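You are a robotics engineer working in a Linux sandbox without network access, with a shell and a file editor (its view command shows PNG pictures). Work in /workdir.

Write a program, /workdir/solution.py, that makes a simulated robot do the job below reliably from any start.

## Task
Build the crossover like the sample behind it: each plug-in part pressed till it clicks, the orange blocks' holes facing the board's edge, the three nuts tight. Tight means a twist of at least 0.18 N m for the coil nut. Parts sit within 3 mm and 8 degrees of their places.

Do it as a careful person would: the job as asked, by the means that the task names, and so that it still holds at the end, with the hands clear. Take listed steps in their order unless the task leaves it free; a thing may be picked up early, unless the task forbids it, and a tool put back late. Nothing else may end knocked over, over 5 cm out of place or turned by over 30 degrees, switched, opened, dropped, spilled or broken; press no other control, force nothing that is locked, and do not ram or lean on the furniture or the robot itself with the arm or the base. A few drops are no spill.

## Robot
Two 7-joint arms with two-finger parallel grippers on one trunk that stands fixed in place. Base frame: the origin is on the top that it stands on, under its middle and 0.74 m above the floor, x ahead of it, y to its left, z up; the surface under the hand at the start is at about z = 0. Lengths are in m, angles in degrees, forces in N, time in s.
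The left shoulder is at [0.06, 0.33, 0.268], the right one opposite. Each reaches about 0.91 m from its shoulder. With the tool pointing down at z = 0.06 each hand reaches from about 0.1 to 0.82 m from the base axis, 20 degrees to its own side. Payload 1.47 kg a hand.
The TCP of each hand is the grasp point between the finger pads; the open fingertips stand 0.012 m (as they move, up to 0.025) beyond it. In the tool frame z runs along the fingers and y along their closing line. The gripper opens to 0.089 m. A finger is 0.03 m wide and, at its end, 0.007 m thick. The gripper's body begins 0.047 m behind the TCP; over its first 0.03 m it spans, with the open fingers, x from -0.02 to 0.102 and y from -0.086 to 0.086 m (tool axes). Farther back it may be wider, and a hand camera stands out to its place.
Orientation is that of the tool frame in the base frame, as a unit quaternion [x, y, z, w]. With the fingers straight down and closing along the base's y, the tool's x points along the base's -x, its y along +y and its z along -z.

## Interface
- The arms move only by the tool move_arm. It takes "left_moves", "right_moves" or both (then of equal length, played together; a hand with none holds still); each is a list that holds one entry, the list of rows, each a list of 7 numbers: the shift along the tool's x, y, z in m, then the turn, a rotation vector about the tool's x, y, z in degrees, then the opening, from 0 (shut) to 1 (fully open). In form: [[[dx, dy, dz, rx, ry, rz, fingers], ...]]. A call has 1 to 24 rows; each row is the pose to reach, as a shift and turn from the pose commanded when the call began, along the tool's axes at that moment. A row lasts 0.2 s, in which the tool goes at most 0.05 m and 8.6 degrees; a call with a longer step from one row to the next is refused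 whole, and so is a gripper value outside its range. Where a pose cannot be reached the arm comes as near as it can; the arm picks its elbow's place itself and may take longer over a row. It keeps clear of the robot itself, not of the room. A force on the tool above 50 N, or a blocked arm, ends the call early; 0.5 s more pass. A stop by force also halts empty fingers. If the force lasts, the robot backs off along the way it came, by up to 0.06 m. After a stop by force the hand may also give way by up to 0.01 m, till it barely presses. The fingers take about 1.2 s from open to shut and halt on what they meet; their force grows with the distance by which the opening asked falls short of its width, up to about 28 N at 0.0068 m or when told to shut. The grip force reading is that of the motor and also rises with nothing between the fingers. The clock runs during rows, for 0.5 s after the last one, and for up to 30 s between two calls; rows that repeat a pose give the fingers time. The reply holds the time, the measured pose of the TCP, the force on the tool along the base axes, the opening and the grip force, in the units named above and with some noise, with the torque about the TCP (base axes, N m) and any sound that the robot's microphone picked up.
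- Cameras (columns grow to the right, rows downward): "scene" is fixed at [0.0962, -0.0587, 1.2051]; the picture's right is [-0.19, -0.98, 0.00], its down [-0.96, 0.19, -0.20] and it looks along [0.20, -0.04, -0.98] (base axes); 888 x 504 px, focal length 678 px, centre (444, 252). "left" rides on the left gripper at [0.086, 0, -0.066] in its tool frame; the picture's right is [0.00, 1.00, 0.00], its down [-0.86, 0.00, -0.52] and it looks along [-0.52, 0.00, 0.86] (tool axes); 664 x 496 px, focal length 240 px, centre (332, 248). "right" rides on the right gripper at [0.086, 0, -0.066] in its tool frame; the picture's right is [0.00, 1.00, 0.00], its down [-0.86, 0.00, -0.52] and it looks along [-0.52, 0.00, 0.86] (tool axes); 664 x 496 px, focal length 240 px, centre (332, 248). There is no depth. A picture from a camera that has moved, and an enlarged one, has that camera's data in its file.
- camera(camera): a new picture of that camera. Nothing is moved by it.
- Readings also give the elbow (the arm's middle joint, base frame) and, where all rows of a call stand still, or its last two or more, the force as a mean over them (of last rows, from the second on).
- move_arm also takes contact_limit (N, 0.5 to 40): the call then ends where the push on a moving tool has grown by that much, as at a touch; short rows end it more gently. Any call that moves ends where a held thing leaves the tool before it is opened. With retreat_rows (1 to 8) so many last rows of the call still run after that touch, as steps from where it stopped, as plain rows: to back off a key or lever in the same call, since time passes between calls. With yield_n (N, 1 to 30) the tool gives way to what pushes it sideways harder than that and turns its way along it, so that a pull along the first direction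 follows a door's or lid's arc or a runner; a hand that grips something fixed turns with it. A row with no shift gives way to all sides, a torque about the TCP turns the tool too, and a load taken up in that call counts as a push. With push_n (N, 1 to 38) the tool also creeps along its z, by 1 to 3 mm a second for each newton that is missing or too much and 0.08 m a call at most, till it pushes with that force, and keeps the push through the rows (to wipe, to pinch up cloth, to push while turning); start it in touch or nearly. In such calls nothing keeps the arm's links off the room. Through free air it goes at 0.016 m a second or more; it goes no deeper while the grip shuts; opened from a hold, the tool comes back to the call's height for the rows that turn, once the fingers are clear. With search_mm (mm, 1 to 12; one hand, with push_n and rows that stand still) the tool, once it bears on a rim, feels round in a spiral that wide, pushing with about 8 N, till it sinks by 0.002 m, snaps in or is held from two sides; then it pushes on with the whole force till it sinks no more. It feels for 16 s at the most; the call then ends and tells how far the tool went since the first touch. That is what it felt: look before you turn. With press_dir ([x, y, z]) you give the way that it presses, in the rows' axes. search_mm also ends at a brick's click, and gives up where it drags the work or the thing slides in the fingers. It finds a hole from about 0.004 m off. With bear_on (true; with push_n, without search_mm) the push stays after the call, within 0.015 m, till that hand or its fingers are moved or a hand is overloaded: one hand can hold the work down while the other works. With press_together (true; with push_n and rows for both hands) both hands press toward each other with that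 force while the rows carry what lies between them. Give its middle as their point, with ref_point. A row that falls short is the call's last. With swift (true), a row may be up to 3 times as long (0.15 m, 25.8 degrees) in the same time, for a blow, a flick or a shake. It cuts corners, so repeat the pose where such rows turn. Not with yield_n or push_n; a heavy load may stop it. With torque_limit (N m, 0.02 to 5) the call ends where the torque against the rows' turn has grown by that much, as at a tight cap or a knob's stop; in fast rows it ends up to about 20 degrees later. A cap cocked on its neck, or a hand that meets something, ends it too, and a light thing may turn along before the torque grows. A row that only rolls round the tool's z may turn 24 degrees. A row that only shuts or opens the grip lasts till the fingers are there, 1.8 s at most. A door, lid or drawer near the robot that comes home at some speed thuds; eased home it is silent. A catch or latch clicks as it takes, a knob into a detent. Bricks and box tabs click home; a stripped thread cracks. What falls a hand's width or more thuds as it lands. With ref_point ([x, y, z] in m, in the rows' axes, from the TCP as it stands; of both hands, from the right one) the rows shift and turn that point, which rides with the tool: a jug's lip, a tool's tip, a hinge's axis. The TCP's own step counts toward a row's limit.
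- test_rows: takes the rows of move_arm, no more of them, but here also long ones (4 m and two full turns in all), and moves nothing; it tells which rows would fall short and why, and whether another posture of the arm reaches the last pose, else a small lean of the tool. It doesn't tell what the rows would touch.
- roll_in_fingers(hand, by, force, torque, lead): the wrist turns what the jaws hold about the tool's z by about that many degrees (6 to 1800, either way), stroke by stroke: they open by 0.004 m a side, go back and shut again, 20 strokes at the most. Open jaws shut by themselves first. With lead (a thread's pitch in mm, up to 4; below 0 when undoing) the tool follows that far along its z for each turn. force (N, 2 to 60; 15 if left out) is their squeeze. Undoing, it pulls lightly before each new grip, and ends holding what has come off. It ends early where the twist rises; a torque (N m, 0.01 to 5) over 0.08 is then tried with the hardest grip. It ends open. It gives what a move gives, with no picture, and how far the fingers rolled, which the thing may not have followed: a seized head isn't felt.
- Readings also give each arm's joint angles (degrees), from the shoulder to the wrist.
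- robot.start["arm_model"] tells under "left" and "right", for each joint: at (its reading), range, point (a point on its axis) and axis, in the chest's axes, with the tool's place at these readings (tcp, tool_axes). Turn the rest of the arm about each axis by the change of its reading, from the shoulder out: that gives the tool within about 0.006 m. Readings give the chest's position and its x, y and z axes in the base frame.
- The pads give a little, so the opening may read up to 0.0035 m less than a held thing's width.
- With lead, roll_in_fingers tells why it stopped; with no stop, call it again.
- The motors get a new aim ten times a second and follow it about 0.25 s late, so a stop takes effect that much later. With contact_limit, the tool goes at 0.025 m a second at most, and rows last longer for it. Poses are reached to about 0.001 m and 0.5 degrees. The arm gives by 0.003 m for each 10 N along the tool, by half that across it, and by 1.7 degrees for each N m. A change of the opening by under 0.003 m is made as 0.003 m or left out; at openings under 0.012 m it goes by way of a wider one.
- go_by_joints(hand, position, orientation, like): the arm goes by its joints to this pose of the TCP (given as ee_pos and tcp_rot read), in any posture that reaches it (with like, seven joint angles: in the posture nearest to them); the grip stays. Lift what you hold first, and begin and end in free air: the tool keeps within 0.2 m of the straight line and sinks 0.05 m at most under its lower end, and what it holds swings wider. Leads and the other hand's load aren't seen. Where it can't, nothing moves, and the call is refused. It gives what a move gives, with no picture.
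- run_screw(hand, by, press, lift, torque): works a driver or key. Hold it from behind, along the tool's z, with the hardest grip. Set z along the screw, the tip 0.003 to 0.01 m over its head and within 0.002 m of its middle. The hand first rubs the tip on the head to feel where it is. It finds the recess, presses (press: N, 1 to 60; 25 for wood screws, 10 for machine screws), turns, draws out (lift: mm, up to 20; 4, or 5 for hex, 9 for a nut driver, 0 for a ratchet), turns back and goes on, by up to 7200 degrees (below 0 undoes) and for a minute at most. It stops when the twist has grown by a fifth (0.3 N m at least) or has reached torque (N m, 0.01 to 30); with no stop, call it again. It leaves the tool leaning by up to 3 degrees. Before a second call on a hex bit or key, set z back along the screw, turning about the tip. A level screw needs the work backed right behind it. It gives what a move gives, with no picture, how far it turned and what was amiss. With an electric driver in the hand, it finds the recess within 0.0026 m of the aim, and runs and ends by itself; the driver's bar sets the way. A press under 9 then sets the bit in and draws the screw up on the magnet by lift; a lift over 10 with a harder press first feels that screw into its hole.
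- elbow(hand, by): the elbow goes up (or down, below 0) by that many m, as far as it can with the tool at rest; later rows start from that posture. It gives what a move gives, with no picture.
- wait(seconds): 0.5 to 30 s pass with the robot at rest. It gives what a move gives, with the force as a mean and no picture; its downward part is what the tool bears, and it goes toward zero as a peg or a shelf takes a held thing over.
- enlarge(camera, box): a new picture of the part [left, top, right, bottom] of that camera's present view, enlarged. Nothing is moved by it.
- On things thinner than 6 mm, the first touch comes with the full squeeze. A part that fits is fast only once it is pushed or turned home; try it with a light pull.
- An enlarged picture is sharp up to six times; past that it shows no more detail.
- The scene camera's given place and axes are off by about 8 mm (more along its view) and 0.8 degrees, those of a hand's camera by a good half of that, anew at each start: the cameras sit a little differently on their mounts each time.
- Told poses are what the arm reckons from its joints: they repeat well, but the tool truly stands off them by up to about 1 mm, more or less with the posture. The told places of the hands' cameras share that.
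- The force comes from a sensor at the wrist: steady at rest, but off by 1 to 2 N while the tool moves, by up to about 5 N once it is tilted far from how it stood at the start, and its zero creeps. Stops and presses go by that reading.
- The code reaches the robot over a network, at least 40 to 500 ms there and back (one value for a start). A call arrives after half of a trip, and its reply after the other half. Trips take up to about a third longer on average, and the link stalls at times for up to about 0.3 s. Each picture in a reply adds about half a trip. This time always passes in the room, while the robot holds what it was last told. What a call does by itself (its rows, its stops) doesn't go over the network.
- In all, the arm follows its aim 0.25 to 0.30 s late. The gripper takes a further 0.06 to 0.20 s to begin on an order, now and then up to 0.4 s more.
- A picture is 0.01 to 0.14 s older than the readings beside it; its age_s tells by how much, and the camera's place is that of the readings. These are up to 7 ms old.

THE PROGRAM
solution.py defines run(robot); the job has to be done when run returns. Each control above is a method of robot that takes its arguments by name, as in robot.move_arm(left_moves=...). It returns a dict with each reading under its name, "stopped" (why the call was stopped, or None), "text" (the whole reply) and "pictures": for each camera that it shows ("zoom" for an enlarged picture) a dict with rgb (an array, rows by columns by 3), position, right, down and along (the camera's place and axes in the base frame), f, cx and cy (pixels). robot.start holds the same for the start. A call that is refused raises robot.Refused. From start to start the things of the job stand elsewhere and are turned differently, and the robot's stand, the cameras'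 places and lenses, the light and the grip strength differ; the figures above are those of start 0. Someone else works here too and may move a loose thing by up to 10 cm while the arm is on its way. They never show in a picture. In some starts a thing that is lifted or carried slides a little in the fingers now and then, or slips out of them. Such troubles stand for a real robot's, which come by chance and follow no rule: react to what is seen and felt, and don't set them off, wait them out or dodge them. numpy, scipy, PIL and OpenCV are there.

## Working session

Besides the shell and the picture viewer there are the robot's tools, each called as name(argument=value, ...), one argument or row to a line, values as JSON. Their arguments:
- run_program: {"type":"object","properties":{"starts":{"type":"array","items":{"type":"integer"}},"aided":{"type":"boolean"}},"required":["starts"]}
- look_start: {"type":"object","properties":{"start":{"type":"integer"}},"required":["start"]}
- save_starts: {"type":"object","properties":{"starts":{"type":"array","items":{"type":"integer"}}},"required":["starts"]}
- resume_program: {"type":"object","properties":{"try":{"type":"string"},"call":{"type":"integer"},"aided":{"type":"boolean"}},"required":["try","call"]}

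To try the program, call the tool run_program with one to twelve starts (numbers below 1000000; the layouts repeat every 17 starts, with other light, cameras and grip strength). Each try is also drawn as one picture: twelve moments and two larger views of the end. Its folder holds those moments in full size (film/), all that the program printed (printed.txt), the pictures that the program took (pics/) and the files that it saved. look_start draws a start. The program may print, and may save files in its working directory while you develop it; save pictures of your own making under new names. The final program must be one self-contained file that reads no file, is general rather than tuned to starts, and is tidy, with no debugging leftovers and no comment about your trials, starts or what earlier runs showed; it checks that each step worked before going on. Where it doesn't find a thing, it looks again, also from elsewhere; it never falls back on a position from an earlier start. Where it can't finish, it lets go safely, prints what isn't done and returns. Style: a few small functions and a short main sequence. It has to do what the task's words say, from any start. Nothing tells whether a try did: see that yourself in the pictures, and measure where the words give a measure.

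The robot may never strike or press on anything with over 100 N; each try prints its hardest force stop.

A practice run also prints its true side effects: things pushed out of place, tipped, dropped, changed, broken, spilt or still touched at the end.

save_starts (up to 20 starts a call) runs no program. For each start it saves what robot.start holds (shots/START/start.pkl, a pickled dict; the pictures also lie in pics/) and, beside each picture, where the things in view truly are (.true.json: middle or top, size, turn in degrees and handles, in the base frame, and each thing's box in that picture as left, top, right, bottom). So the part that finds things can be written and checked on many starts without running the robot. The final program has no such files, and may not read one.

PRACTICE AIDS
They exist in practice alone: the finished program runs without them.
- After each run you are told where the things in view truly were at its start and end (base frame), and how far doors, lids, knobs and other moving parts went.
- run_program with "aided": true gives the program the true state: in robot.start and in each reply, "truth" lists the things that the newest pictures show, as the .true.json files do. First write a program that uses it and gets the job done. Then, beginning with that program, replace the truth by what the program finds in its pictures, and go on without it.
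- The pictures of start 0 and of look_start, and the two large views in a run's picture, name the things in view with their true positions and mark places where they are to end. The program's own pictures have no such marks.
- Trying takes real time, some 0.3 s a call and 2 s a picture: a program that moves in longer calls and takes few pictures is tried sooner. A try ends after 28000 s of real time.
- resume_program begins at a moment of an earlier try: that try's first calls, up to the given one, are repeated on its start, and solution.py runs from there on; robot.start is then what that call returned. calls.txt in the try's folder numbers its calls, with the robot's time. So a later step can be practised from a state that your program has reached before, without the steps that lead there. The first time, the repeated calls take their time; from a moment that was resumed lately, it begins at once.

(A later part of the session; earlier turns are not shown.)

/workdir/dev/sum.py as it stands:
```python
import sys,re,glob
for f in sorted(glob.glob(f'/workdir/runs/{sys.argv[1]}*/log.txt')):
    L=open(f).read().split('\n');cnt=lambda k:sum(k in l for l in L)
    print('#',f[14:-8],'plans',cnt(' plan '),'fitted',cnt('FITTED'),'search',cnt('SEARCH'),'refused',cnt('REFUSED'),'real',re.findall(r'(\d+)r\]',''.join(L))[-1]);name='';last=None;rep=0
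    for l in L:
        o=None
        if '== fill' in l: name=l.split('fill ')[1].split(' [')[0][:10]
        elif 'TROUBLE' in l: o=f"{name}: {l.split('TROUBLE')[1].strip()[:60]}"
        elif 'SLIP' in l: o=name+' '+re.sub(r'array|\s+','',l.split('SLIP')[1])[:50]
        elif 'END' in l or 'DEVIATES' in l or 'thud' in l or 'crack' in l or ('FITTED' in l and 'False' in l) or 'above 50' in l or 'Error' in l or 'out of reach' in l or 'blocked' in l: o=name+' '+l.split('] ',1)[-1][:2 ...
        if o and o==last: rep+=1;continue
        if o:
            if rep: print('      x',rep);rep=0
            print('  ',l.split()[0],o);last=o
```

run_program(
  starts=[51,52,80,81,82,83,84,44,68,97,99,66],
  aided=true,
)

```text
start 51: the program ran to its end; ended at 2457 s after 1267 calls; force stops 0; side effects: none; picture: runs/033_start51/film.png
truly, at the start (base frame, m): crossover board middle [0.253, -0.121, 0.026], turned -89.0 degrees; large coil middle [0.107, -0.129, 0.016], turned -177.0 degrees; medium coil middle [0.178, 0.098, 0.014], turned 33.0 degrees; small coil middle [0.165, 0.265, 0.011], turned 178.0 degrees; coil nut middle [0.372, 0.061, 0.009], turned -75.0 degrees; coil nut middle [0.272, 0.158, 0.009], turned -109.0 degrees; coil nut middle [0.401, 0.27, 0.009], turned -167.0 degrees; round capacitor middle [0.339, -0.521, 0.013], turned 37.0 degrees; film capacitor middle [0.371, -0.349, 0.009], turned 159.0 degrees; film capacitor middle [0.423, -0.497, 0.007], turned -168.0 degrees; power resistor middle [0.153, -0.379, 0.006], turned -31.0 degrees; power resistor middle [0.429, 0.182, 0.006], turned -16.0 degrees; terminal block middle [0.107, -0.243, 0.011], turned -88.0 degrees; terminal block middle [0.278, -0.323,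 0.011], turned -101.0 degrees; terminal block middle [0.295, -0.366, 0.008], turned -167.0 degrees; level link middle [0.349, -0.585, 0.007], turned -33.0 degrees
truly, at the end (base frame, m): crossover board middle [0.253, -0.122, 0.026], turned -89.0 degrees; large coil middle [0.306, -0.018, 0.026], turned -178.0 degrees; medium coil middle [0.308, -0.112, 0.023], turned -7.0 degrees; small coil middle [0.309, -0.199, 0.021], turned -106.0 degrees; coil nut middle [0.306, -0.019, 0.05], turned -118.0 degrees; coil nut middle [0.308, -0.113, 0.045], turned -158.0 degrees; coil nut middle [0.309, -0.199, 0.04], turned 165.0 degrees; round capacitor middle [0.24, -0.052, 0.031], turned 54.0 degrees; round capacitor middle [0.239, 0.0, 0.031], turned 123.0 degrees; film capacitor middle [0.241, -0.11, 0.025], turned -89.0 degrees; film capacitor middle [0.242, -0.167, 0.022], turned 91.0 degrees; power resistor middle [0.264, -0.233, 0.019], turned -89.0 degrees; power resistor middle [0.226, -0.234, 0.019], turned -89.0 degrees; terminal block middle [0.181, -0.001, 0.021], turned -91.0 degrees; terminal block middle [0.182, -0.053, 0.021], turned -90.0 degrees; terminal block middle [0.183, -0.105, 0.021], turned -89.0 degrees

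start 52: the program ran to its end; ended at 2059 s after 1056 calls; force stops 0; side effects: none; picture: runs/033_start52/film.png
truly, at the start (base frame, m): crossover board middle [0.3, -0.1, 0.026], turned -90.0 degrees; large coil middle [0.136, 0.165, 0.016], turned -169.0 degrees; medium coil middle [0.461, -0.064, 0.014], turned -72.0 degrees; small coil middle [0.141, -0.031, 0.011], turned 171.0 degrees; coil nut middle [0.472, 0.046, 0.009], turned 90.0 degrees; coil nut middle [0.304, 0.097, 0.009], turned -6.0 degrees; coil nut middle [0.349, 0.107, 0.009], turned -78.0 degrees; round capacitor middle [0.298, -0.514, 0.013], turned -31.0 degrees; round capacitor middle [0.334, -0.299, 0.013], turned -10.0 degrees; film capacitor middle [0.218, -0.43, 0.009], turned 170.0 degrees; film capacitor middle [0.145, -0.105, 0.007], turned 14.0 degrees; power resistor middle [0.144, -0.449, 0.006], turned -141.0 degrees; power resistor middle [0.494, 0.148, 0.006], turned -172.0 degrees; terminal block middle [0.226, -0.306, 0.011], turned -102.0 degrees; terminal block middle [0.435, -0.338, 0.011], turned -103.0 degrees; terminal block middle [0.272, -0.452, 0.008], turned -76.0 degrees
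truly, at the end (base frame, m): crossover board middle [0.297, -0.099, 0.026], turned -91.0 degrees; large coil middle [0.354, 0.003, 0.026], turned -145.0 degrees; medium coil middle [0.352, -0.092, 0.023], turned -144.0 degrees; small coil middle [0.351, -0.178, 0.021], turned 150.0 degrees; coil nut middle [0.351, -0.178, 0.04], turned 0.0 degrees; coil nut middle [0.352, -0.092, 0.045], turned -72.0 degrees; coil nut middle [0.354, 0.002, 0.05], turned -90.0 degrees; round capacitor middle [0.287, 0.023, 0.031], turned -174.0 degrees; round capacitor middle [0.286, -0.029, 0.031], turned 125.0 degrees; film capacitor middle [0.285, -0.087, 0.025], turned 91.0 degrees; film capacitor middle [0.285, -0.144, 0.022], turned 89.0 degrees; power resistor middle [0.268, -0.211, 0.019], turned 89.0 degrees; power resistor middle [0.306, -0.211, 0.019], turned -91.0 degrees; terminal block middle [0.228, -0.028, 0.021], turned -90.0 degrees; terminal block middle [0.229, 0.024, 0.021], turned -92.0 degrees; terminal block middle [0.228, -0.08, 0.021], turned -92.0 degrees

start 80: the program ran to its end; ended at 2264 s after 1113 calls; force stops 0; side effects: none; picture: runs/033_start80/film.png
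truly, at the start (base frame, m): crossover board middle [0.264, 0.021, 0.026], turned -86.0 degrees; large coil middle [0.188, 0.406, 0.016], turned -76.0 degrees; medium coil middle [0.615, 0.226, 0.014], turned -176.0 degrees; small coil middle [0.368, 0.272, 0.011], turned 74.0 degrees; coil nut middle [0.305, 0.298, 0.009], turned -125.0 degrees; coil nut middle [0.465, 0.226, 0.009], turned -75.0 degrees; coil nut middle [0.426, 0.39, 0.009], turned -34.0 degrees; round capacitor middle [0.193, -0.211, 0.013], turned 44.0 degrees; round capacitor middle [0.279, -0.449, 0.013], turned -53.0 degrees; film capacitor middle [0.416, -0.174, 0.009], turned -159.0 degrees; film capacitor middle [0.062, -0.248, 0.007], turned -31.0 degrees; power resistor middle [0.377, -0.339, 0.006], turned -139.0 degrees; power resistor middle [0.22, 0.221, 0.006], turned 149.0 degrees; terminal block middle [0.342, -0.169, 0.008], turned 119.0 degrees; terminal block middle [0.32, -0.222, 0.011], turned -120.0 degrees; terminal block middle [0.269, -0.337, 0.008], turned -50.0 degrees
truly, at the end (base frame, m): crossover board middle [0.263, 0.02, 0.026], turned -86.0 degrees; large coil middle [0.31, 0.126, 0.026], turned 162.0 degrees; medium coil middle [0.317, 0.031, 0.023], turned 59.0 degrees; small coil middle [0.324, -0.054, 0.021], turned 12.0 degrees; coil nut middle [0.311, 0.126, 0.05], turned -151.0 degrees; coil nut middle [0.318, 0.032, 0.045], turned -161.0 degrees; coil nut middle [0.324, -0.054, 0.04], turned -172.0 degrees; round capacitor middle [0.246, 0.089, 0.031], turned 126.0 degrees; round capacitor middle [0.243, 0.141, 0.031], turned -17.0 degrees; film capacitor middle [0.251, 0.031, 0.025], turned -86.0 degrees; film capacitor middle [0.255, -0.025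, 0.022], turned 93.0 degrees; power resistor middle [0.243, -0.093, 0.019], turned -86.0 degrees; power resistor middle [0.281, -0.091, 0.019], turned -86.0 degrees; terminal block middle [0.185, 0.137, 0.021], turned -85.0 degrees; terminal block middle [0.189, 0.085, 0.021], turned -87.0 degrees; terminal block middle [0.192, 0.033, 0.021], turned -87.0 degrees

start 81: the program ran to its end; ended at 2889 s after 1422 calls; force stops 0; side effects: none; picture: runs/033_start81/film.png
truly, at the start (base frame, m): crossover board middle [0.266, -0.284, 0.026], turned -95.0 degrees; large coil middle [0.527, -0.016, 0.016], turned 13.0 degrees; medium coil middle [0.266, 0.031, 0.014], turned -38.0 degrees; small coil middle [0.195, -0.004, 0.011], turned 6.0 degrees; coil nut middle [0.433, -0.159, 0.009], turned -111.0 degrees; coil nut middle [0.555, -0.088, 0.009], turned 92.0 degrees; coil nut middle [0.412, 0.155, 0.009], turned 174.0 degrees; round capacitor middle [0.423, -0.264, 0.013], turned -130.0 degrees; round capacitor middle [0.093, -0.435, 0.013], turned -174.0 degrees; film capacitor middle [0.407, -0.548, 0.009], turned 23.0 degrees; film capacitor middle [0.337, -0.66, 0.007], turned 6.0 degrees; power resistor middle [0.068, -0.562, 0.006], turned -154.0 degrees; power resistor middle [0.105, -0.192, 0.006], turned 134.0 degrees; terminal block middle [0.146, -0.482, 0.011], turned -123.0 degrees; terminal block middle [0.338, -0.543, 0.011], turned -138.0 degrees; terminal block middle [0.211, -0.64, 0.011], turned -104.0 degrees
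truly, at the end (base frame, m): crossover board middle [0.266, -0.283, 0.026], turned -95.0 degrees; large coil middle [0.33, -0.187, 0.026], turned 3.0 degrees; medium coil middle [0.322, -0.281, 0.023], turned -46.0 degrees; small coil middle [0.314, -0.366, 0.021], turned -42.0 degrees; coil nut middle [0.33, -0.187, 0.05], turned -146.0 degrees; coil nut middle [0.321, -0.281, 0.045], turned 3.0 degrees; coil nut middle [0.313, -0.366, 0.04], turned 108.0 degrees; round capacitor middle [0.265, -0.161, 0.031], turned -30.0 degrees; round capacitor middle [0.26, -0.213, 0.031], turned 7.0 degrees; film capacitor middle [0.255, -0.27, 0.025], turned -95.0 degrees; film capacitor middle [0.25, -0.327, 0.022], turned -96.0 degrees; power resistor middle [0.227, -0.392, 0.019], turned -95.0 degrees; power resistor middle [0.265, -0.396, 0.019], turned -95.0 degrees; terminal block middle [0.207, -0.155, 0.021], turned -96.0 degrees; terminal block middle [0.202, -0.207, 0.021], turned -95.0 degrees; terminal block middle [0.198, -0.259, 0.021], turned -96.0 degrees

start 82: the program ran to its end; ended at 2222 s after 1094 calls; force stops 0; side effects: none; picture: runs/033_start82/film.png
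truly, at the start (base frame, m): crossover board middle [0.247, -0.051, 0.026], turned -89.0 degrees; large coil middle [0.395, 0.363, 0.016], turned -160.0 degrees; medium coil middle [0.157, 0.161, 0.014], turned 45.0 degrees; small coil middle [0.411, 0.053, 0.011], turned 54.0 degrees; coil nut middle [0.378, 0.134, 0.009], turned -158.0 degrees; coil nut middle [0.36, 0.215, 0.009], turned -70.0 degrees; coil nut middle [0.444, 0.167, 0.009], turned -83.0 degrees; round capacitor middle [0.403, -0.109, 0.013], turned -16.0 degrees; round capacitor middle [0.196, -0.34, 0.013], turned 102.0 degrees; film capacitor middle [0.302, -0.519, 0.009], turned -30.0 degrees; film capacitor middle [0.324, -0.434, 0.007], turned 32.0 degrees; power resistor middle [0.068, -0.08, 0.006], turned -140.0 degrees; terminal block middle [0.107, -0.143, 0.008], turned 148.0 degrees; terminal block middle [0.242, -0.343, 0.011], turned -94.0 degrees; terminal block middle [0.322, -0.297, 0.011], turned -33.0 degrees; level link middle [0.078, -0.421, 0.007], turned -40.0 degrees
truly, at the end (base frame, m): crossover board middle [0.247, -0.051, 0.026], turned -89.0 degrees; large coil middle [0.299, 0.053, 0.026], turned 132.0 degrees; medium coil middle [0.302, -0.042, 0.023], turned 20.0 degrees; small coil middle [0.303, -0.128, 0.021], turned 7.0 degrees; coil nut middle [0.299, 0.052, 0.05], turned 170.0 degrees; coil nut middle [0.301, -0.042, 0.045], turned -147.0 degrees; coil nut middle [0.303, -0.128, 0.04], turned -163.0 degrees; round capacitor middle [0.232, 0.071, 0.031], turned 9.0 degrees; round capacitor middle [0.233, 0.019, 0.031], turned 47.0 degrees; film capacitor middle [0.234, -0.039, 0.025], turned -88.0 degrees; film capacitor middle [0.235, -0.096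, 0.022], turned -89.0 degrees; power resistor middle [0.221, -0.163, 0.019], turned 91.0 degrees; power resistor middle [0.259, -0.162, 0.019], turned -89.0 degrees; terminal block middle [0.175, 0.018, 0.021], turned -88.0 degrees; terminal block middle [0.176, -0.034, 0.021], turned -89.0 degrees; terminal block middle [0.174, 0.07, 0.021], turned -89.0 degrees

start 83: the program ran to its end; ended at 2088 s after 998 calls; force stops 0; side effects: none; picture: runs/033_start83/film.png
truly, at the start (base frame, m): crossover board middle [0.272, 0.083, 0.026], turned -98.0 degrees; large coil middle [0.296, 0.475, 0.016], turned -115.0 degrees; medium coil middle [0.564, 0.325, 0.014], turned -54.0 degrees; small coil middle [0.087, 0.226, 0.011], turned -112.0 degrees; coil nut middle [0.355, 0.304, 0.009], turned -98.0 degrees; coil nut middle [0.417, 0.373, 0.009], turned -32.0 degrees; coil nut middle [0.497, 0.385, 0.009], turned 73.0 degrees; round capacitor middle [0.403, -0.201, 0.013], turned 3.0 degrees; round capacitor middle [0.429, 0.064, 0.013], turned 110.0 degrees; film capacitor middle [0.319, -0.332, 0.009], turned 51.0 degrees; film capacitor middle [0.454, -0.248, 0.007], turned -179.0 degrees; power resistor middle [0.506, -0.339, 0.006], turned -89.0 degrees; power resistor middle [0.547, 0.224, 0.006], turned 163.0 degrees; terminal block middle [0.327, -0.13, 0.011], turned -66.0 degrees; terminal block middle [0.449, -0.115, 0.008], turned -155.0 degrees; level link middle [0.433, -0.033, 0.007], turned 93.0 degrees
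truly, at the end (base frame, m): crossover board middle [0.273, 0.081, 0.026], turned -97.0 degrees; large coil middle [0.339, 0.176, 0.026], turned -167.0 degrees; medium coil middle [0.328, 0.082, 0.023], turned -136.0 degrees; small coil middle [0.318, -0.003, 0.021], turned 3.0 degrees; coil nut middle [0.34, 0.175, 0.05], turned -120.0 degrees; coil nut middle [0.328, 0.082, 0.045], turned -130.0 degrees; coil nut middle [0.317, -0.003, 0.04], turned -20.0 degrees; round capacitor middle [0.269, 0.152, 0.031], turned -94.0 degrees; round capacitor middle [0.276, 0.204, 0.031], turned -95.0 degrees; film capacitor middle [0.262, 0.095, 0.025], turned -97.0 degrees; film capacitor middle [0.255, 0.038, 0.022], turned 82.0 degrees; power resistor middle [0.231, -0.026, 0.019], turned -97.0 degrees; power resistor middle [0.268, -0.031, 0.019], turned 82.0 degrees; terminal block middle [0.212, 0.159, 0.021], turned -98.0 degrees; terminal block middle [0.218, 0.211, 0.021], turned -97.0 degrees; terminal block middle [0.205, 0.108, 0.021], turned -97.0 degrees

start 84: the program ran to its end; ended at 2335 s after 1115 calls; force stops 0; side effects: none; picture: runs/033_start84/film.png
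truly, at the start (base frame, m): crossover board middle [0.223, -0.04, 0.026], turned 175.0 degrees; large coil middle [0.41, 0.118, 0.016], turned -172.0 degrees; medium coil middle [0.237, 0.297, 0.014], turned -154.0 degrees; small coil middle [0.367, 0.296, 0.011], turned 159.0 degrees; coil nut middle [0.472, 0.235, 0.009], turned -50.0 degrees; coil nut middle [0.366, 0.384, 0.009], turned -110.0 degrees; coil nut middle [0.481, 0.368, 0.009], turned 44.0 degrees; round capacitor middle [0.189, -0.227, 0.013], turned 77.0 degrees; round capacitor middle [0.35, -0.316, 0.013], turned 134.0 degrees; film capacitor middle [0.414, -0.31, 0.009], turned -54.0 degrees; film capacitor middle [0.434, -0.081, 0.007], turned 133.0 degrees; power resistor middle [0.317, -0.454, 0.006], turned 41.0 degrees; power resistor middle [0.307, 0.104, 0.006], turned -25.0 degrees; terminal block middle [0.251, -0.209, 0.008], turned -122.0 degrees; terminal block middle [0.302, -0.196, 0.011], turned -78.0 degrees; terminal block middle [0.362, -0.256, 0.011], turned -40.0 degrees
truly, at the end (base frame, m): crossover board middle [0.222, -0.04, 0.026], turned 175.0 degrees; large coil middle [0.32, -0.102, 0.026], turned -178.0 degrees; medium coil middle [0.226, -0.095, 0.023], turned 179.0 degrees; small coil middle [0.141, -0.089, 0.021], turned 99.0 degrees; coil nut middle [0.32, -0.103, 0.05], turned -87.0 degrees; coil nut middle [0.226, -0.095, 0.045], turned 120.0 degrees; coil nut middle [0.14, -0.088, 0.04], turned -68.0 degrees; round capacitor middle [0.345, -0.038, 0.031], turned 117.0 degrees; round capacitor middle [0.293, -0.034, 0.031], turned 42.0 degrees; film capacitor middle [0.235, -0.029, 0.025], turned 174.0 degrees; film capacitor middle [0.179, -0.024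, 0.022], turned -4.0 degrees; power resistor middle [0.113, -0.003, 0.019], turned -5.0 degrees; power resistor middle [0.11, -0.041, 0.019], turned 176.0 degrees; terminal block middle [0.298, 0.024, 0.021], turned 175.0 degrees; terminal block middle [0.246, 0.028, 0.021], turned 175.0 degrees; terminal block middle [0.35, 0.02, 0.021], turned 174.0 degrees

start 44: the program ran to its end; ended at 2030 s after 1062 calls; force stops 0; side effects: none; picture: runs/033_start44/film.png
truly, at the start (base frame, m): crossover board middle [0.308, 0.036, 0.026], turned 97.0 degrees; large coil middle [0.189, 0.39, 0.016], turned -83.0 degrees; medium coil middle [0.09, 0.189, 0.014], turned 151.0 degrees; small coil middle [0.494, 0.458, 0.011], turned -163.0 degrees; coil nut middle [0.316, 0.281, 0.009], turned -7.0 degrees; coil nut middle [0.318, 0.356, 0.009], turned -122.0 degrees; coil nut middle [0.422, 0.302, 0.009], turned 41.0 degrees; round capacitor middle [0.574, -0.265, 0.013], turned -96.0 degrees; round capacitor middle [0.246, -0.237, 0.013], turned -85.0 degrees; film capacitor middle [0.129, -0.029, 0.009], turned 63.0 degrees; film capacitor middle [0.426, -0.356, 0.007], turned 23.0 degrees; power resistor middle [0.38, -0.285, 0.006], turned -33.0 degrees; power resistor middle [0.42, 0.361, 0.006], turned 5.0 degrees; terminal block middle [0.159, -0.159, 0.011], turned -99.0 degrees; terminal block middle [0.349, -0.159, 0.008], turned -58.0 degrees; terminal block middle [0.293, -0.341, 0.011], turned -32.0 degrees
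truly, at the end (base frame, m): crossover board middle [0.307, 0.036, 0.026], turned 98.0 degrees; large coil middle [0.266, -0.072, 0.026], turned 7.0 degrees; medium coil middle [0.253, 0.021, 0.023], turned -90.0 degrees; small coil middle [0.243, 0.106, 0.021], turned 111.0 degrees; coil nut middle [0.266, -0.072, 0.05], turned -51.0 degrees; coil nut middle [0.242, 0.106, 0.04], turned 88.0 degrees; coil nut middle [0.253, 0.021, 0.045], turned -69.0 degrees; round capacitor middle [0.328, -0.032, 0.031], turned 125.0 degrees; round capacitor middle [0.335, -0.083, 0.031], turned 27.0 degrees; film capacitor middle [0.32, 0.026, 0.025], turned -82.0 degrees; film capacitor middle [0.313, 0.082, 0.022], turned -83.0 degrees; power resistor middle [0.282, 0.146, 0.019], turned 98.0 degrees; power resistor middle [0.32, 0.151, 0.019], turned -83.0 degrees; terminal block middle [0.385, -0.024, 0.021], turned 96.0 degrees; terminal block middle [0.392, -0.076, 0.021], turned 97.0 degrees; terminal block middle [0.379, 0.028, 0.021], turned 97.0 degrees

start 68: the program ran to its end; ended at 2811 s after 1413 calls; force stops 0; side effects: none; picture: runs/033_start68/film.png
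truly, at the start (base frame, m): crossover board middle [0.253, -0.121, 0.026], turned -89.0 degrees; large coil middle [0.107, -0.129, 0.016], turned -177.0 degrees; medium coil middle [0.178, 0.098, 0.014], turned 33.0 degrees; small coil middle [0.165, 0.265, 0.011], turned 178.0 degrees; coil nut middle [0.372, 0.061, 0.009], turned -75.0 degrees; coil nut middle [0.272, 0.158, 0.009], turned -109.0 degrees; coil nut middle [0.401, 0.27, 0.009], turned -167.0 degrees; round capacitor middle [0.339, -0.521, 0.013], turned 37.0 degrees; film capacitor middle [0.371, -0.349, 0.009], turned 159.0 degrees; film capacitor middle [0.423, -0.497, 0.007], turned -168.0 degrees; power resistor middle [0.153, -0.379, 0.006], turned -31.0 degrees; power resistor middle [0.429, 0.182, 0.006], turned -16.0 degrees; terminal block middle [0.107, -0.243, 0.011], turned -88.0 degrees; terminal block middle [0.278, -0.323, 0.011], turned -101.0 degrees; terminal block middle [0.295, -0.366, 0.008], turned -167.0 degrees; level link middle [0.349, -0.585, 0.007], turned -33.0 degrees
truly, at the end (base frame, m): crossover board middle [0.253, -0.121, 0.026], turned -90.0 degrees; large coil middle [0.306, -0.019, 0.026], turned -168.0 degrees; medium coil middle [0.308, -0.112, 0.023], turned 22.0 degrees; small coil middle [0.309, -0.198, 0.021], turned -83.0 degrees; coil nut middle [0.307, -0.018, 0.05], turned -33.0 degrees; coil nut middle [0.308, -0.112, 0.045], turned -162.0 degrees; coil nut middle [0.308, -0.198, 0.04], turned 89.0 degrees; round capacitor middle [0.24, -0.051, 0.031], turned 106.0 degrees; round capacitor middle [0.24, 0.001, 0.031], turned 54.0 degrees; film capacitor middle [0.241, -0.109, 0.025], turned -91.0 degrees; film capacitor middle [0.241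, -0.166, 0.022], turned 90.0 degrees; power resistor middle [0.264, -0.233, 0.019], turned -90.0 degrees; power resistor middle [0.226, -0.233, 0.019], turned -89.0 degrees; terminal block middle [0.182, 0.001, 0.021], turned -90.0 degrees; terminal block middle [0.182, -0.051, 0.021], turned -90.0 degrees; terminal block middle [0.183, -0.103, 0.021], turned -90.0 degrees

start 97: the program ran to its end; ended at 2010 s after 1008 calls; force stops 0; side effects: none; picture: runs/033_start97/film.png
truly, at the start (base frame, m): crossover board middle [0.264, 0.021, 0.026], turned -86.0 degrees; large coil middle [0.188, 0.406, 0.016], turned -76.0 degrees; medium coil middle [0.615, 0.226, 0.014], turned -176.0 degrees; small coil middle [0.369, 0.271, 0.011], turned 74.0 degrees; coil nut middle [0.306, 0.298, 0.009], turned -125.0 degrees; coil nut middle [0.465, 0.226, 0.009], turned -75.0 degrees; coil nut middle [0.426, 0.39, 0.009], turned -34.0 degrees; round capacitor middle [0.193, -0.211, 0.013], turned 44.0 degrees; round capacitor middle [0.279, -0.449, 0.013], turned -53.0 degrees; film capacitor middle [0.416, -0.174, 0.009], turned -159.0 degrees; power resistor middle [0.377, -0.339, 0.006], turned -139.0 degrees; power resistor middle [0.22, 0.221, 0.006], turned 149.0 degrees; terminal block middle [0.342, -0.169, 0.008], turned 119.0 degrees; terminal block middle [0.32, -0.223, 0.011], turned -120.0 degrees; terminal block middle [0.269, -0.337, 0.008], turned -50.0 degrees; level link middle [0.364, -0.22, 0.007], turned 172.0 degrees
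truly, at the end (base frame, m): crossover board middle [0.264, 0.022, 0.026], turned -86.0 degrees; large coil middle [0.313, 0.127, 0.026], turned 21.0 degrees; medium coil middle [0.318, 0.033, 0.023], turned 58.0 degrees; small coil middle [0.324, -0.053, 0.021], turned 5.0 degrees; coil nut middle [0.318, 0.034, 0.045], turned -149.0 degrees; coil nut middle [0.312, 0.127, 0.05], turned -124.0 degrees; coil nut middle [0.324, -0.052, 0.04], turned -179.0 degrees; round capacitor middle [0.244, 0.143, 0.031], turned 131.0 degrees; round capacitor middle [0.247, 0.091, 0.031], turned 130.0 degrees; film capacitor middle [0.251, 0.033, 0.025], turned 94.0 degrees; film capacitor middle [0.255, -0.024, 0.022], turned -86.0 degrees; power resistor middle [0.244, -0.092, 0.019], turned -86.0 degrees; power resistor middle [0.281, -0.089, 0.019], turned -87.0 degrees; terminal block middle [0.186, 0.139, 0.021], turned -86.0 degrees; terminal block middle [0.189, 0.087, 0.021], turned -85.0 degrees; terminal block middle [0.193, 0.035, 0.021], turned -87.0 degrees

start 99: the program ran to its end; ended at 2255 s after 1196 calls; force stops 0; side effects: none; picture: runs/033_start99/film.png
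truly, at the start (base frame, m): crossover board middle [0.247, -0.051, 0.026], turned -89.0 degrees; large coil middle [0.395, 0.362, 0.016], turned -160.0 degrees; medium coil middle [0.157, 0.161, 0.014], turned 45.0 degrees; small coil middle [0.411, 0.053, 0.011], turned 54.0 degrees; coil nut middle [0.378, 0.134, 0.009], turned -158.0 degrees; coil nut middle [0.36, 0.215, 0.009], turned -70.0 degrees; coil nut middle [0.444, 0.167, 0.009], turned -83.0 degrees; round capacitor middle [0.403, -0.109, 0.013], turned -16.0 degrees; round capacitor middle [0.196, -0.34, 0.013], turned 102.0 degrees; film capacitor middle [0.302, -0.519, 0.009], turned -30.0 degrees; film capacitor middle [0.324, -0.434, 0.007], turned 32.0 degrees; power resistor middle [0.077, -0.259, 0.006], turned 7.0 degrees; power resistor middle [0.068, -0.08, 0.006], turned -140.0 degrees; terminal block middle [0.107, -0.143, 0.008], turned 148.0 degrees; terminal block middle [0.242, -0.343, 0.011], turned -94.0 degrees; terminal block middle [0.322, -0.297, 0.011], turned -33.0 degrees
truly, at the end (base frame, m): crossover board middle [0.246, -0.05, 0.026], turned -89.0 degrees; large coil middle [0.3, 0.052, 0.026], turned 169.0 degrees; medium coil middle [0.301, -0.042, 0.023], turned 26.0 degrees; small coil middle [0.303, -0.127, 0.021], turned 118.0 degrees; coil nut middle [0.3, 0.052, 0.05], turned -169.0 degrees; coil nut middle [0.301, -0.042, 0.045], turned -97.0 degrees; coil nut middle [0.303, -0.128, 0.04], turned -110.0 degrees; round capacitor middle [0.232, 0.071, 0.031], turned 3.0 degrees; round capacitor middle [0.233, 0.019, 0.031], turned 16.0 degrees; film capacitor middle [0.234, -0.039, 0.025], turned -89.0 degrees; film capacitor middle [0.235, -0.096,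 0.022], turned -90.0 degrees; power resistor middle [0.22, -0.163, 0.019], turned 91.0 degrees; power resistor middle [0.258, -0.162, 0.019], turned 91.0 degrees; terminal block middle [0.175, 0.018, 0.021], turned -88.0 degrees; terminal block middle [0.176, -0.034, 0.021], turned -89.0 degrees; terminal block middle [0.174, 0.07, 0.021], turned -90.0 degrees

start 66: the program ran to its end; ended at 2255 s after 1169 calls; force stops 0; side effects: none; picture: runs/033_start66/film.png
truly, at the start (base frame, m): crossover board middle [0.272, 0.083, 0.026], turned -98.0 degrees; large coil middle [0.296, 0.475, 0.016], turned -115.0 degrees; medium coil middle [0.564, 0.325, 0.014], turned -54.0 degrees; small coil middle [0.087, 0.226, 0.011], turned -112.0 degrees; coil nut middle [0.355, 0.304, 0.009], turned -98.0 degrees; coil nut middle [0.417, 0.373, 0.009], turned -32.0 degrees; coil nut middle [0.497, 0.385, 0.009], turned 73.0 degrees; round capacitor middle [0.403, -0.201, 0.013], turned 3.0 degrees; round capacitor middle [0.429, 0.064, 0.013], turned 110.0 degrees; film capacitor middle [0.319, -0.332, 0.009], turned 51.0 degrees; film capacitor middle [0.454, -0.248, 0.007], turned -179.0 degrees; power resistor middle [0.506, -0.339, 0.006], turned -89.0 degrees; power resistor middle [0.547, 0.224, 0.006], turned 163.0 degrees; terminal block middle [0.327, -0.13, 0.011], turned -66.0 degrees; terminal block middle [0.449, -0.115, 0.008], turned -155.0 degrees; terminal block middle [0.136, -0.208, 0.008], turned -30.0 degrees
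truly, at the end (base frame, m): crossover board middle [0.271, 0.082, 0.026], turned -98.0 degrees; large coil middle [0.34, 0.175, 0.026], turned -166.0 degrees; medium coil middle [0.327, 0.082, 0.023], turned -91.0 degrees; small coil middle [0.315, -0.002, 0.021], turned 8.0 degrees; coil nut middle [0.34, 0.176, 0.05], turned -141.0 degrees; coil nut middle [0.327, 0.083, 0.045], turned -134.0 degrees; coil nut middle [0.315, -0.003, 0.04], turned 14.0 degrees; round capacitor middle [0.269, 0.153, 0.031], turned 103.0 degrees; round capacitor middle [0.276, 0.205, 0.031], turned -133.0 degrees; film capacitor middle [0.261, 0.096, 0.025], turned 82.0 degrees; film capacitor middle [0.253, 0.039, 0.022], turned 80.0 degrees; power resistor middle [0.266, -0.03, 0.019], turned -97.0 degrees; power resistor middle [0.228, -0.025, 0.019], turned -98.0 degrees; terminal block middle [0.212, 0.161, 0.021], turned -97.0 degrees; terminal block middle [0.219, 0.213, 0.021], turned -98.0 degrees; terminal block middle [0.205, 0.11, 0.021], turned -98.0 degrees
```

```bash
cd /workdir; cp -r src bak/src033
python dev/sum.py 033 | cut -c1-330; python - <<'E'
from PIL import Image
print(Image.open('/workdir/runs/033_start51/film.png').size)
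E
ls runs/033_start51/film
```

```text
# 033_start44 plans 33 fitted 16 search 8 refused 0 real 1946
   [562 red film c: the red film capacitor slipped out
   [563 red film c go_by_joints[(([376.,-227.,95.]),0.0)]stopped(righ
   [625 level link: the level link does not click
      x 1
   [1062 coil nut END []
# 033_start51 plans 41 fitted 16 search 13 refused 1 real 2288
   [145 terminal b: found no way to bring the terminal block to its place
   [165 terminal b: the fingers did not get the terminal block
   [679 level link: the level link does not click
   [737 level link: the level link does not go into its place
   [895 terminal b: found no way to bring the terminal block to its place
   [925 terminal b: the board has moved
   [988 terminal b: the terminal block does not click
   [1012 coil nut    . go_by_joints left  [306.3 -19.8 136.4] F [0.8, 0.4, -0.5] w25.6 j7 -125 ['DEVIATES [  -5.   -1.   59.  134.    2.   47. -126.] [ 27.   1. -27.  -0.  -1.   0.   1.]']
   [1144 coil nut: the board has moved
   [1266 terminal b END []
# 033_start52 plans 36 fitted 16 search 4 refused 1 real 1998
   [158 round capa: the round capacitor slipped out
   [159 round capa move_arm[(([460.,-140.,74.]),28.400000000000002)]s
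   [180 level link: the fingers did not get the level link
   [392 terminal b: the terminal block slipped out
   [393 terminal b go_by_joints[(([361.,-344.,98.]),0.0)]stopped(righ
   [510 terminal b: the terminal block slipped out
   [511 terminal b go_by_joints[(([364.,-384.,75.]),0.0)]stopped(righ
   [584 level link: the level link does not click
   [647 round capa: the round capacitor slipped out
   [648 round capa go_by_joints[(([396.,-77.,104.]),0.0)]stopped(righ
   [1055 coil nut END []
# 033_start66 plans 39 fitted 16 search 8 refused 0 real 2133
   [144 power resi: found no power resistor where one seemed to be
      x 1
   [292 level link: the level link does not click
   [573 yellow fil: the yellow film capacitor does not go into its place
   [614 level link: the level link has moved
   [792 level link: the level link does not click
   [814 small coil: the fingers did not get the small coil
   [880 small coil: found no way to bring the small coil to its place
      x 1
   [1169 coil nut END []
# 033_start68 plans 49 fitted 16 search 16 refused 4 real 2604
   [140 terminal b: found no way to bring the terminal block to its place
   [435 power resi: the fingers did not get the power resistor
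   [640 level link: the level link does not click
      x 1
   [707 power resi: the power resistor is no longer there
   [811 level link: the level link does not click
   [859 medium coi: the medium coil slipped out
   [860 medium coi move_arm[(([177.,99.,95.]),17.2)]stoppedinrow3(rig
   [942 terminal b: found no way to bring the terminal block to its place
   [1011 level link: the level link does not click
   [1083 level link: the level link does not go into its place
   [1153 level link: the level link does not click
   [1409 level link END []
# 033_start80 plans 39 fitted 16 search 6 refused 0 real 2069
   [139 power resi: the fingers did not get the power resistor
   [319 round capa: the round capacitor slipped out
   [320 round capa move_arm[(([411.,106.,95.]),0.0)]stoppedinrow3(rig
   [501 red film c: found no way to bring the red film capacitor to its place
   [552 terminal b: the terminal block slipped out
   [553 terminal b go_by_joints[(([238.,-259.,84.]),0.0)]stopped(left
   [855 red film c: found no way to bring the red film capacitor to its place
   [1113 coil nut END []
# 033_start81 plans 47 fitted 16 search 17 refused 22 real 2619
   [446 level link: the level link does not go into its place
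      x 4
   [1000 level link: the level link does not click
   [1263 level link: the level link does not go into its place
   [1320 level link: the level link does not click
   [1400 level link END []
# 033_start82 plans 38 fitted 16 search 6 refused 1 real 2036
   [309 power resi: found no way to bring the power resistor to its place
   [426 level link: found no way to bring the level link to its place
   [534 red film c: the fingers did not get the red film capacitor
   [537 red film c: the red film capacitor is no longer there
   [676 power resi: found no way to bring the power resistor to its place
   [690 level link: found no way to bring the level link to its place
   [704 power resi: found no way to bring the power resistor to its place
   [784 level link: the level link does not click
   [1093 coil nut END []
# 033_start83 plans 33 fitted 16 search 4 refused 0 real 1897
   [679 small coil: the fingers did not get the small coil
   [726 medium coi: the medium coil slipped out
   [727 medium coi move_arm[(([564.,324.,95.]),26.4)]stoppedinrow3(le
   [742 medium coi: the fingers did not get the medium coil
   [778 small coil: found no way to bring the small coil to its place
      x 1
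   [955 coil nut    . go_by_joints left  [316.2  -2.1 126. ] F [-0.7, 0.2, -0.8] w25.2 j7 44 ['DEVIATES [ 54.  -1.  -2. 136.  -0.  45.  45.] [-33.  -0.  33.   0.   1.   0.  -1.]']
   [998 coil nut END []
# 033_start84 plans 32 fitted 16 search 13 refused 0 real 2217
   [176 power resi: the power resistor does not go into its place
   [293 round capa    . go_by_joints right  [ 438.8 -207.5   99. ] F [0.0, 0.3, 0.5] w40.8 j7 -141 ['the right wrist leant on something, up to 13 N', 'stopped (right hand): the arm was blocked; the commanded pose is now the measu
   [293 round capa: the arm did not get to where it was sent
   [589 yellow fil: the yellow film capacitor has moved
   [592 yellow fil: the yellow film capacitor is no longer there
   [752 yellow fil: the yellow film capacitor does not go into its place
   [1006 coil nut    . go_by_joints left  [140.7 -88.1 126.1] F [0.0, 0.4, -0.5] w26.0 j7 -46 ['DEVIATES [  0.   1.  79. 135.  -1.  45. -45.] [ 40.  -1. -40.  -0.   1.   0.  -1.]']
   [1115 coil nut END []
# 033_start97 plans 34 fitted 16 search 8 refused 0 real 2001
   [52     . go_by_joints right  [272.4  15.9 144.4] F [-0.7, -0.5, 0.1] w88.8 j7 137 ['DEVIATES [104.  -1. -41. 131. -10.  56. 138.] [-50.   0.  50.   0.   1.  -0.  -1.]']
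   [270 power resi: the power resistor is no longer there
   [356 terminal b: the fingers did not get the terminal block
   [480 red film c: found no way to bring the red film capacitor to its place
      x 1
   [1008 coil nut END []
# 033_start99 plans 43 fitted 16 search 9 refused 1 real 2224
   [16     . go_by_joints left  [246.7 -40.2 143.8] F [-1.1, -0.3, -0.2] w88.8 j7 141 ['DEVIATES [ 86.   1. -20. 129.  -8.  57. 141.] [-35.  -0.  35.   0.  -1.  -0.   0.]']
   [204 round capa: the round capacitor has moved
   [345 power resi: found no way to bring the power resistor to its place
   [383 level link: found no way to bring the level link to its place
   [655 power resi: found no way to bring the power resistor to its place
   [670 level link: found no way to bring the level link to its place
   [739 level link: the level link does not click
   [774 power resi: found no way to bring the power resistor to its place
   [844 level link: the level link does not click
   [861 power resi: found no way to bring the power resistor to its place
   [1195 power resi END []
(1280, 1000)
00_0s.png
01_48s.png
02_129s.png
03_206s.png
04_395s.png
05_614s.png
06_838s.png
07_1034s.png
08_1415s.png
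09_1746s.png
10_2268s.png
11_2457s.png
```

View /workdir/runs/033_start51/film.png

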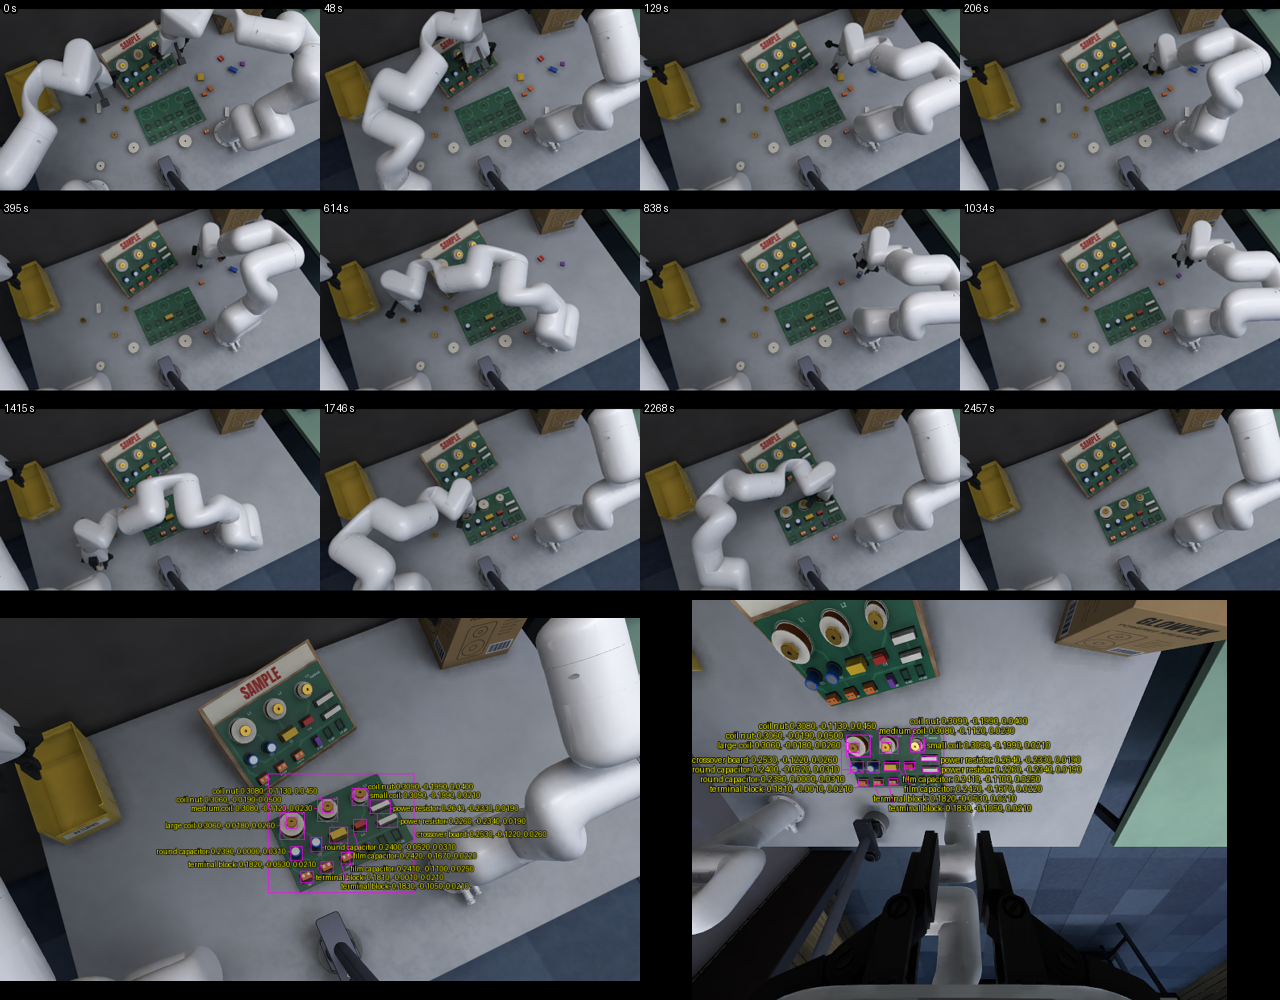

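```bash
cd /workdir; ls runs | tail -20; wc -l src/*.py
```

```text
031_start46
031_start48
031_start63
031_start65
032_start12
032_start14
032_start29
032_start31
033_start44
033_start51
033_start52
033_start66
033_start68
033_start80
033_start81
033_start82
033_start83
033_start84
033_start97
033_start99
   94 src/a_geometry.py
  120 src/b_parts.py
  246 src/c_arm.py
  342 src/d_vision.py
  268 src/e_cell.py
  177 src/f_plan.py
  312 src/g_job.py
 1559 total
```

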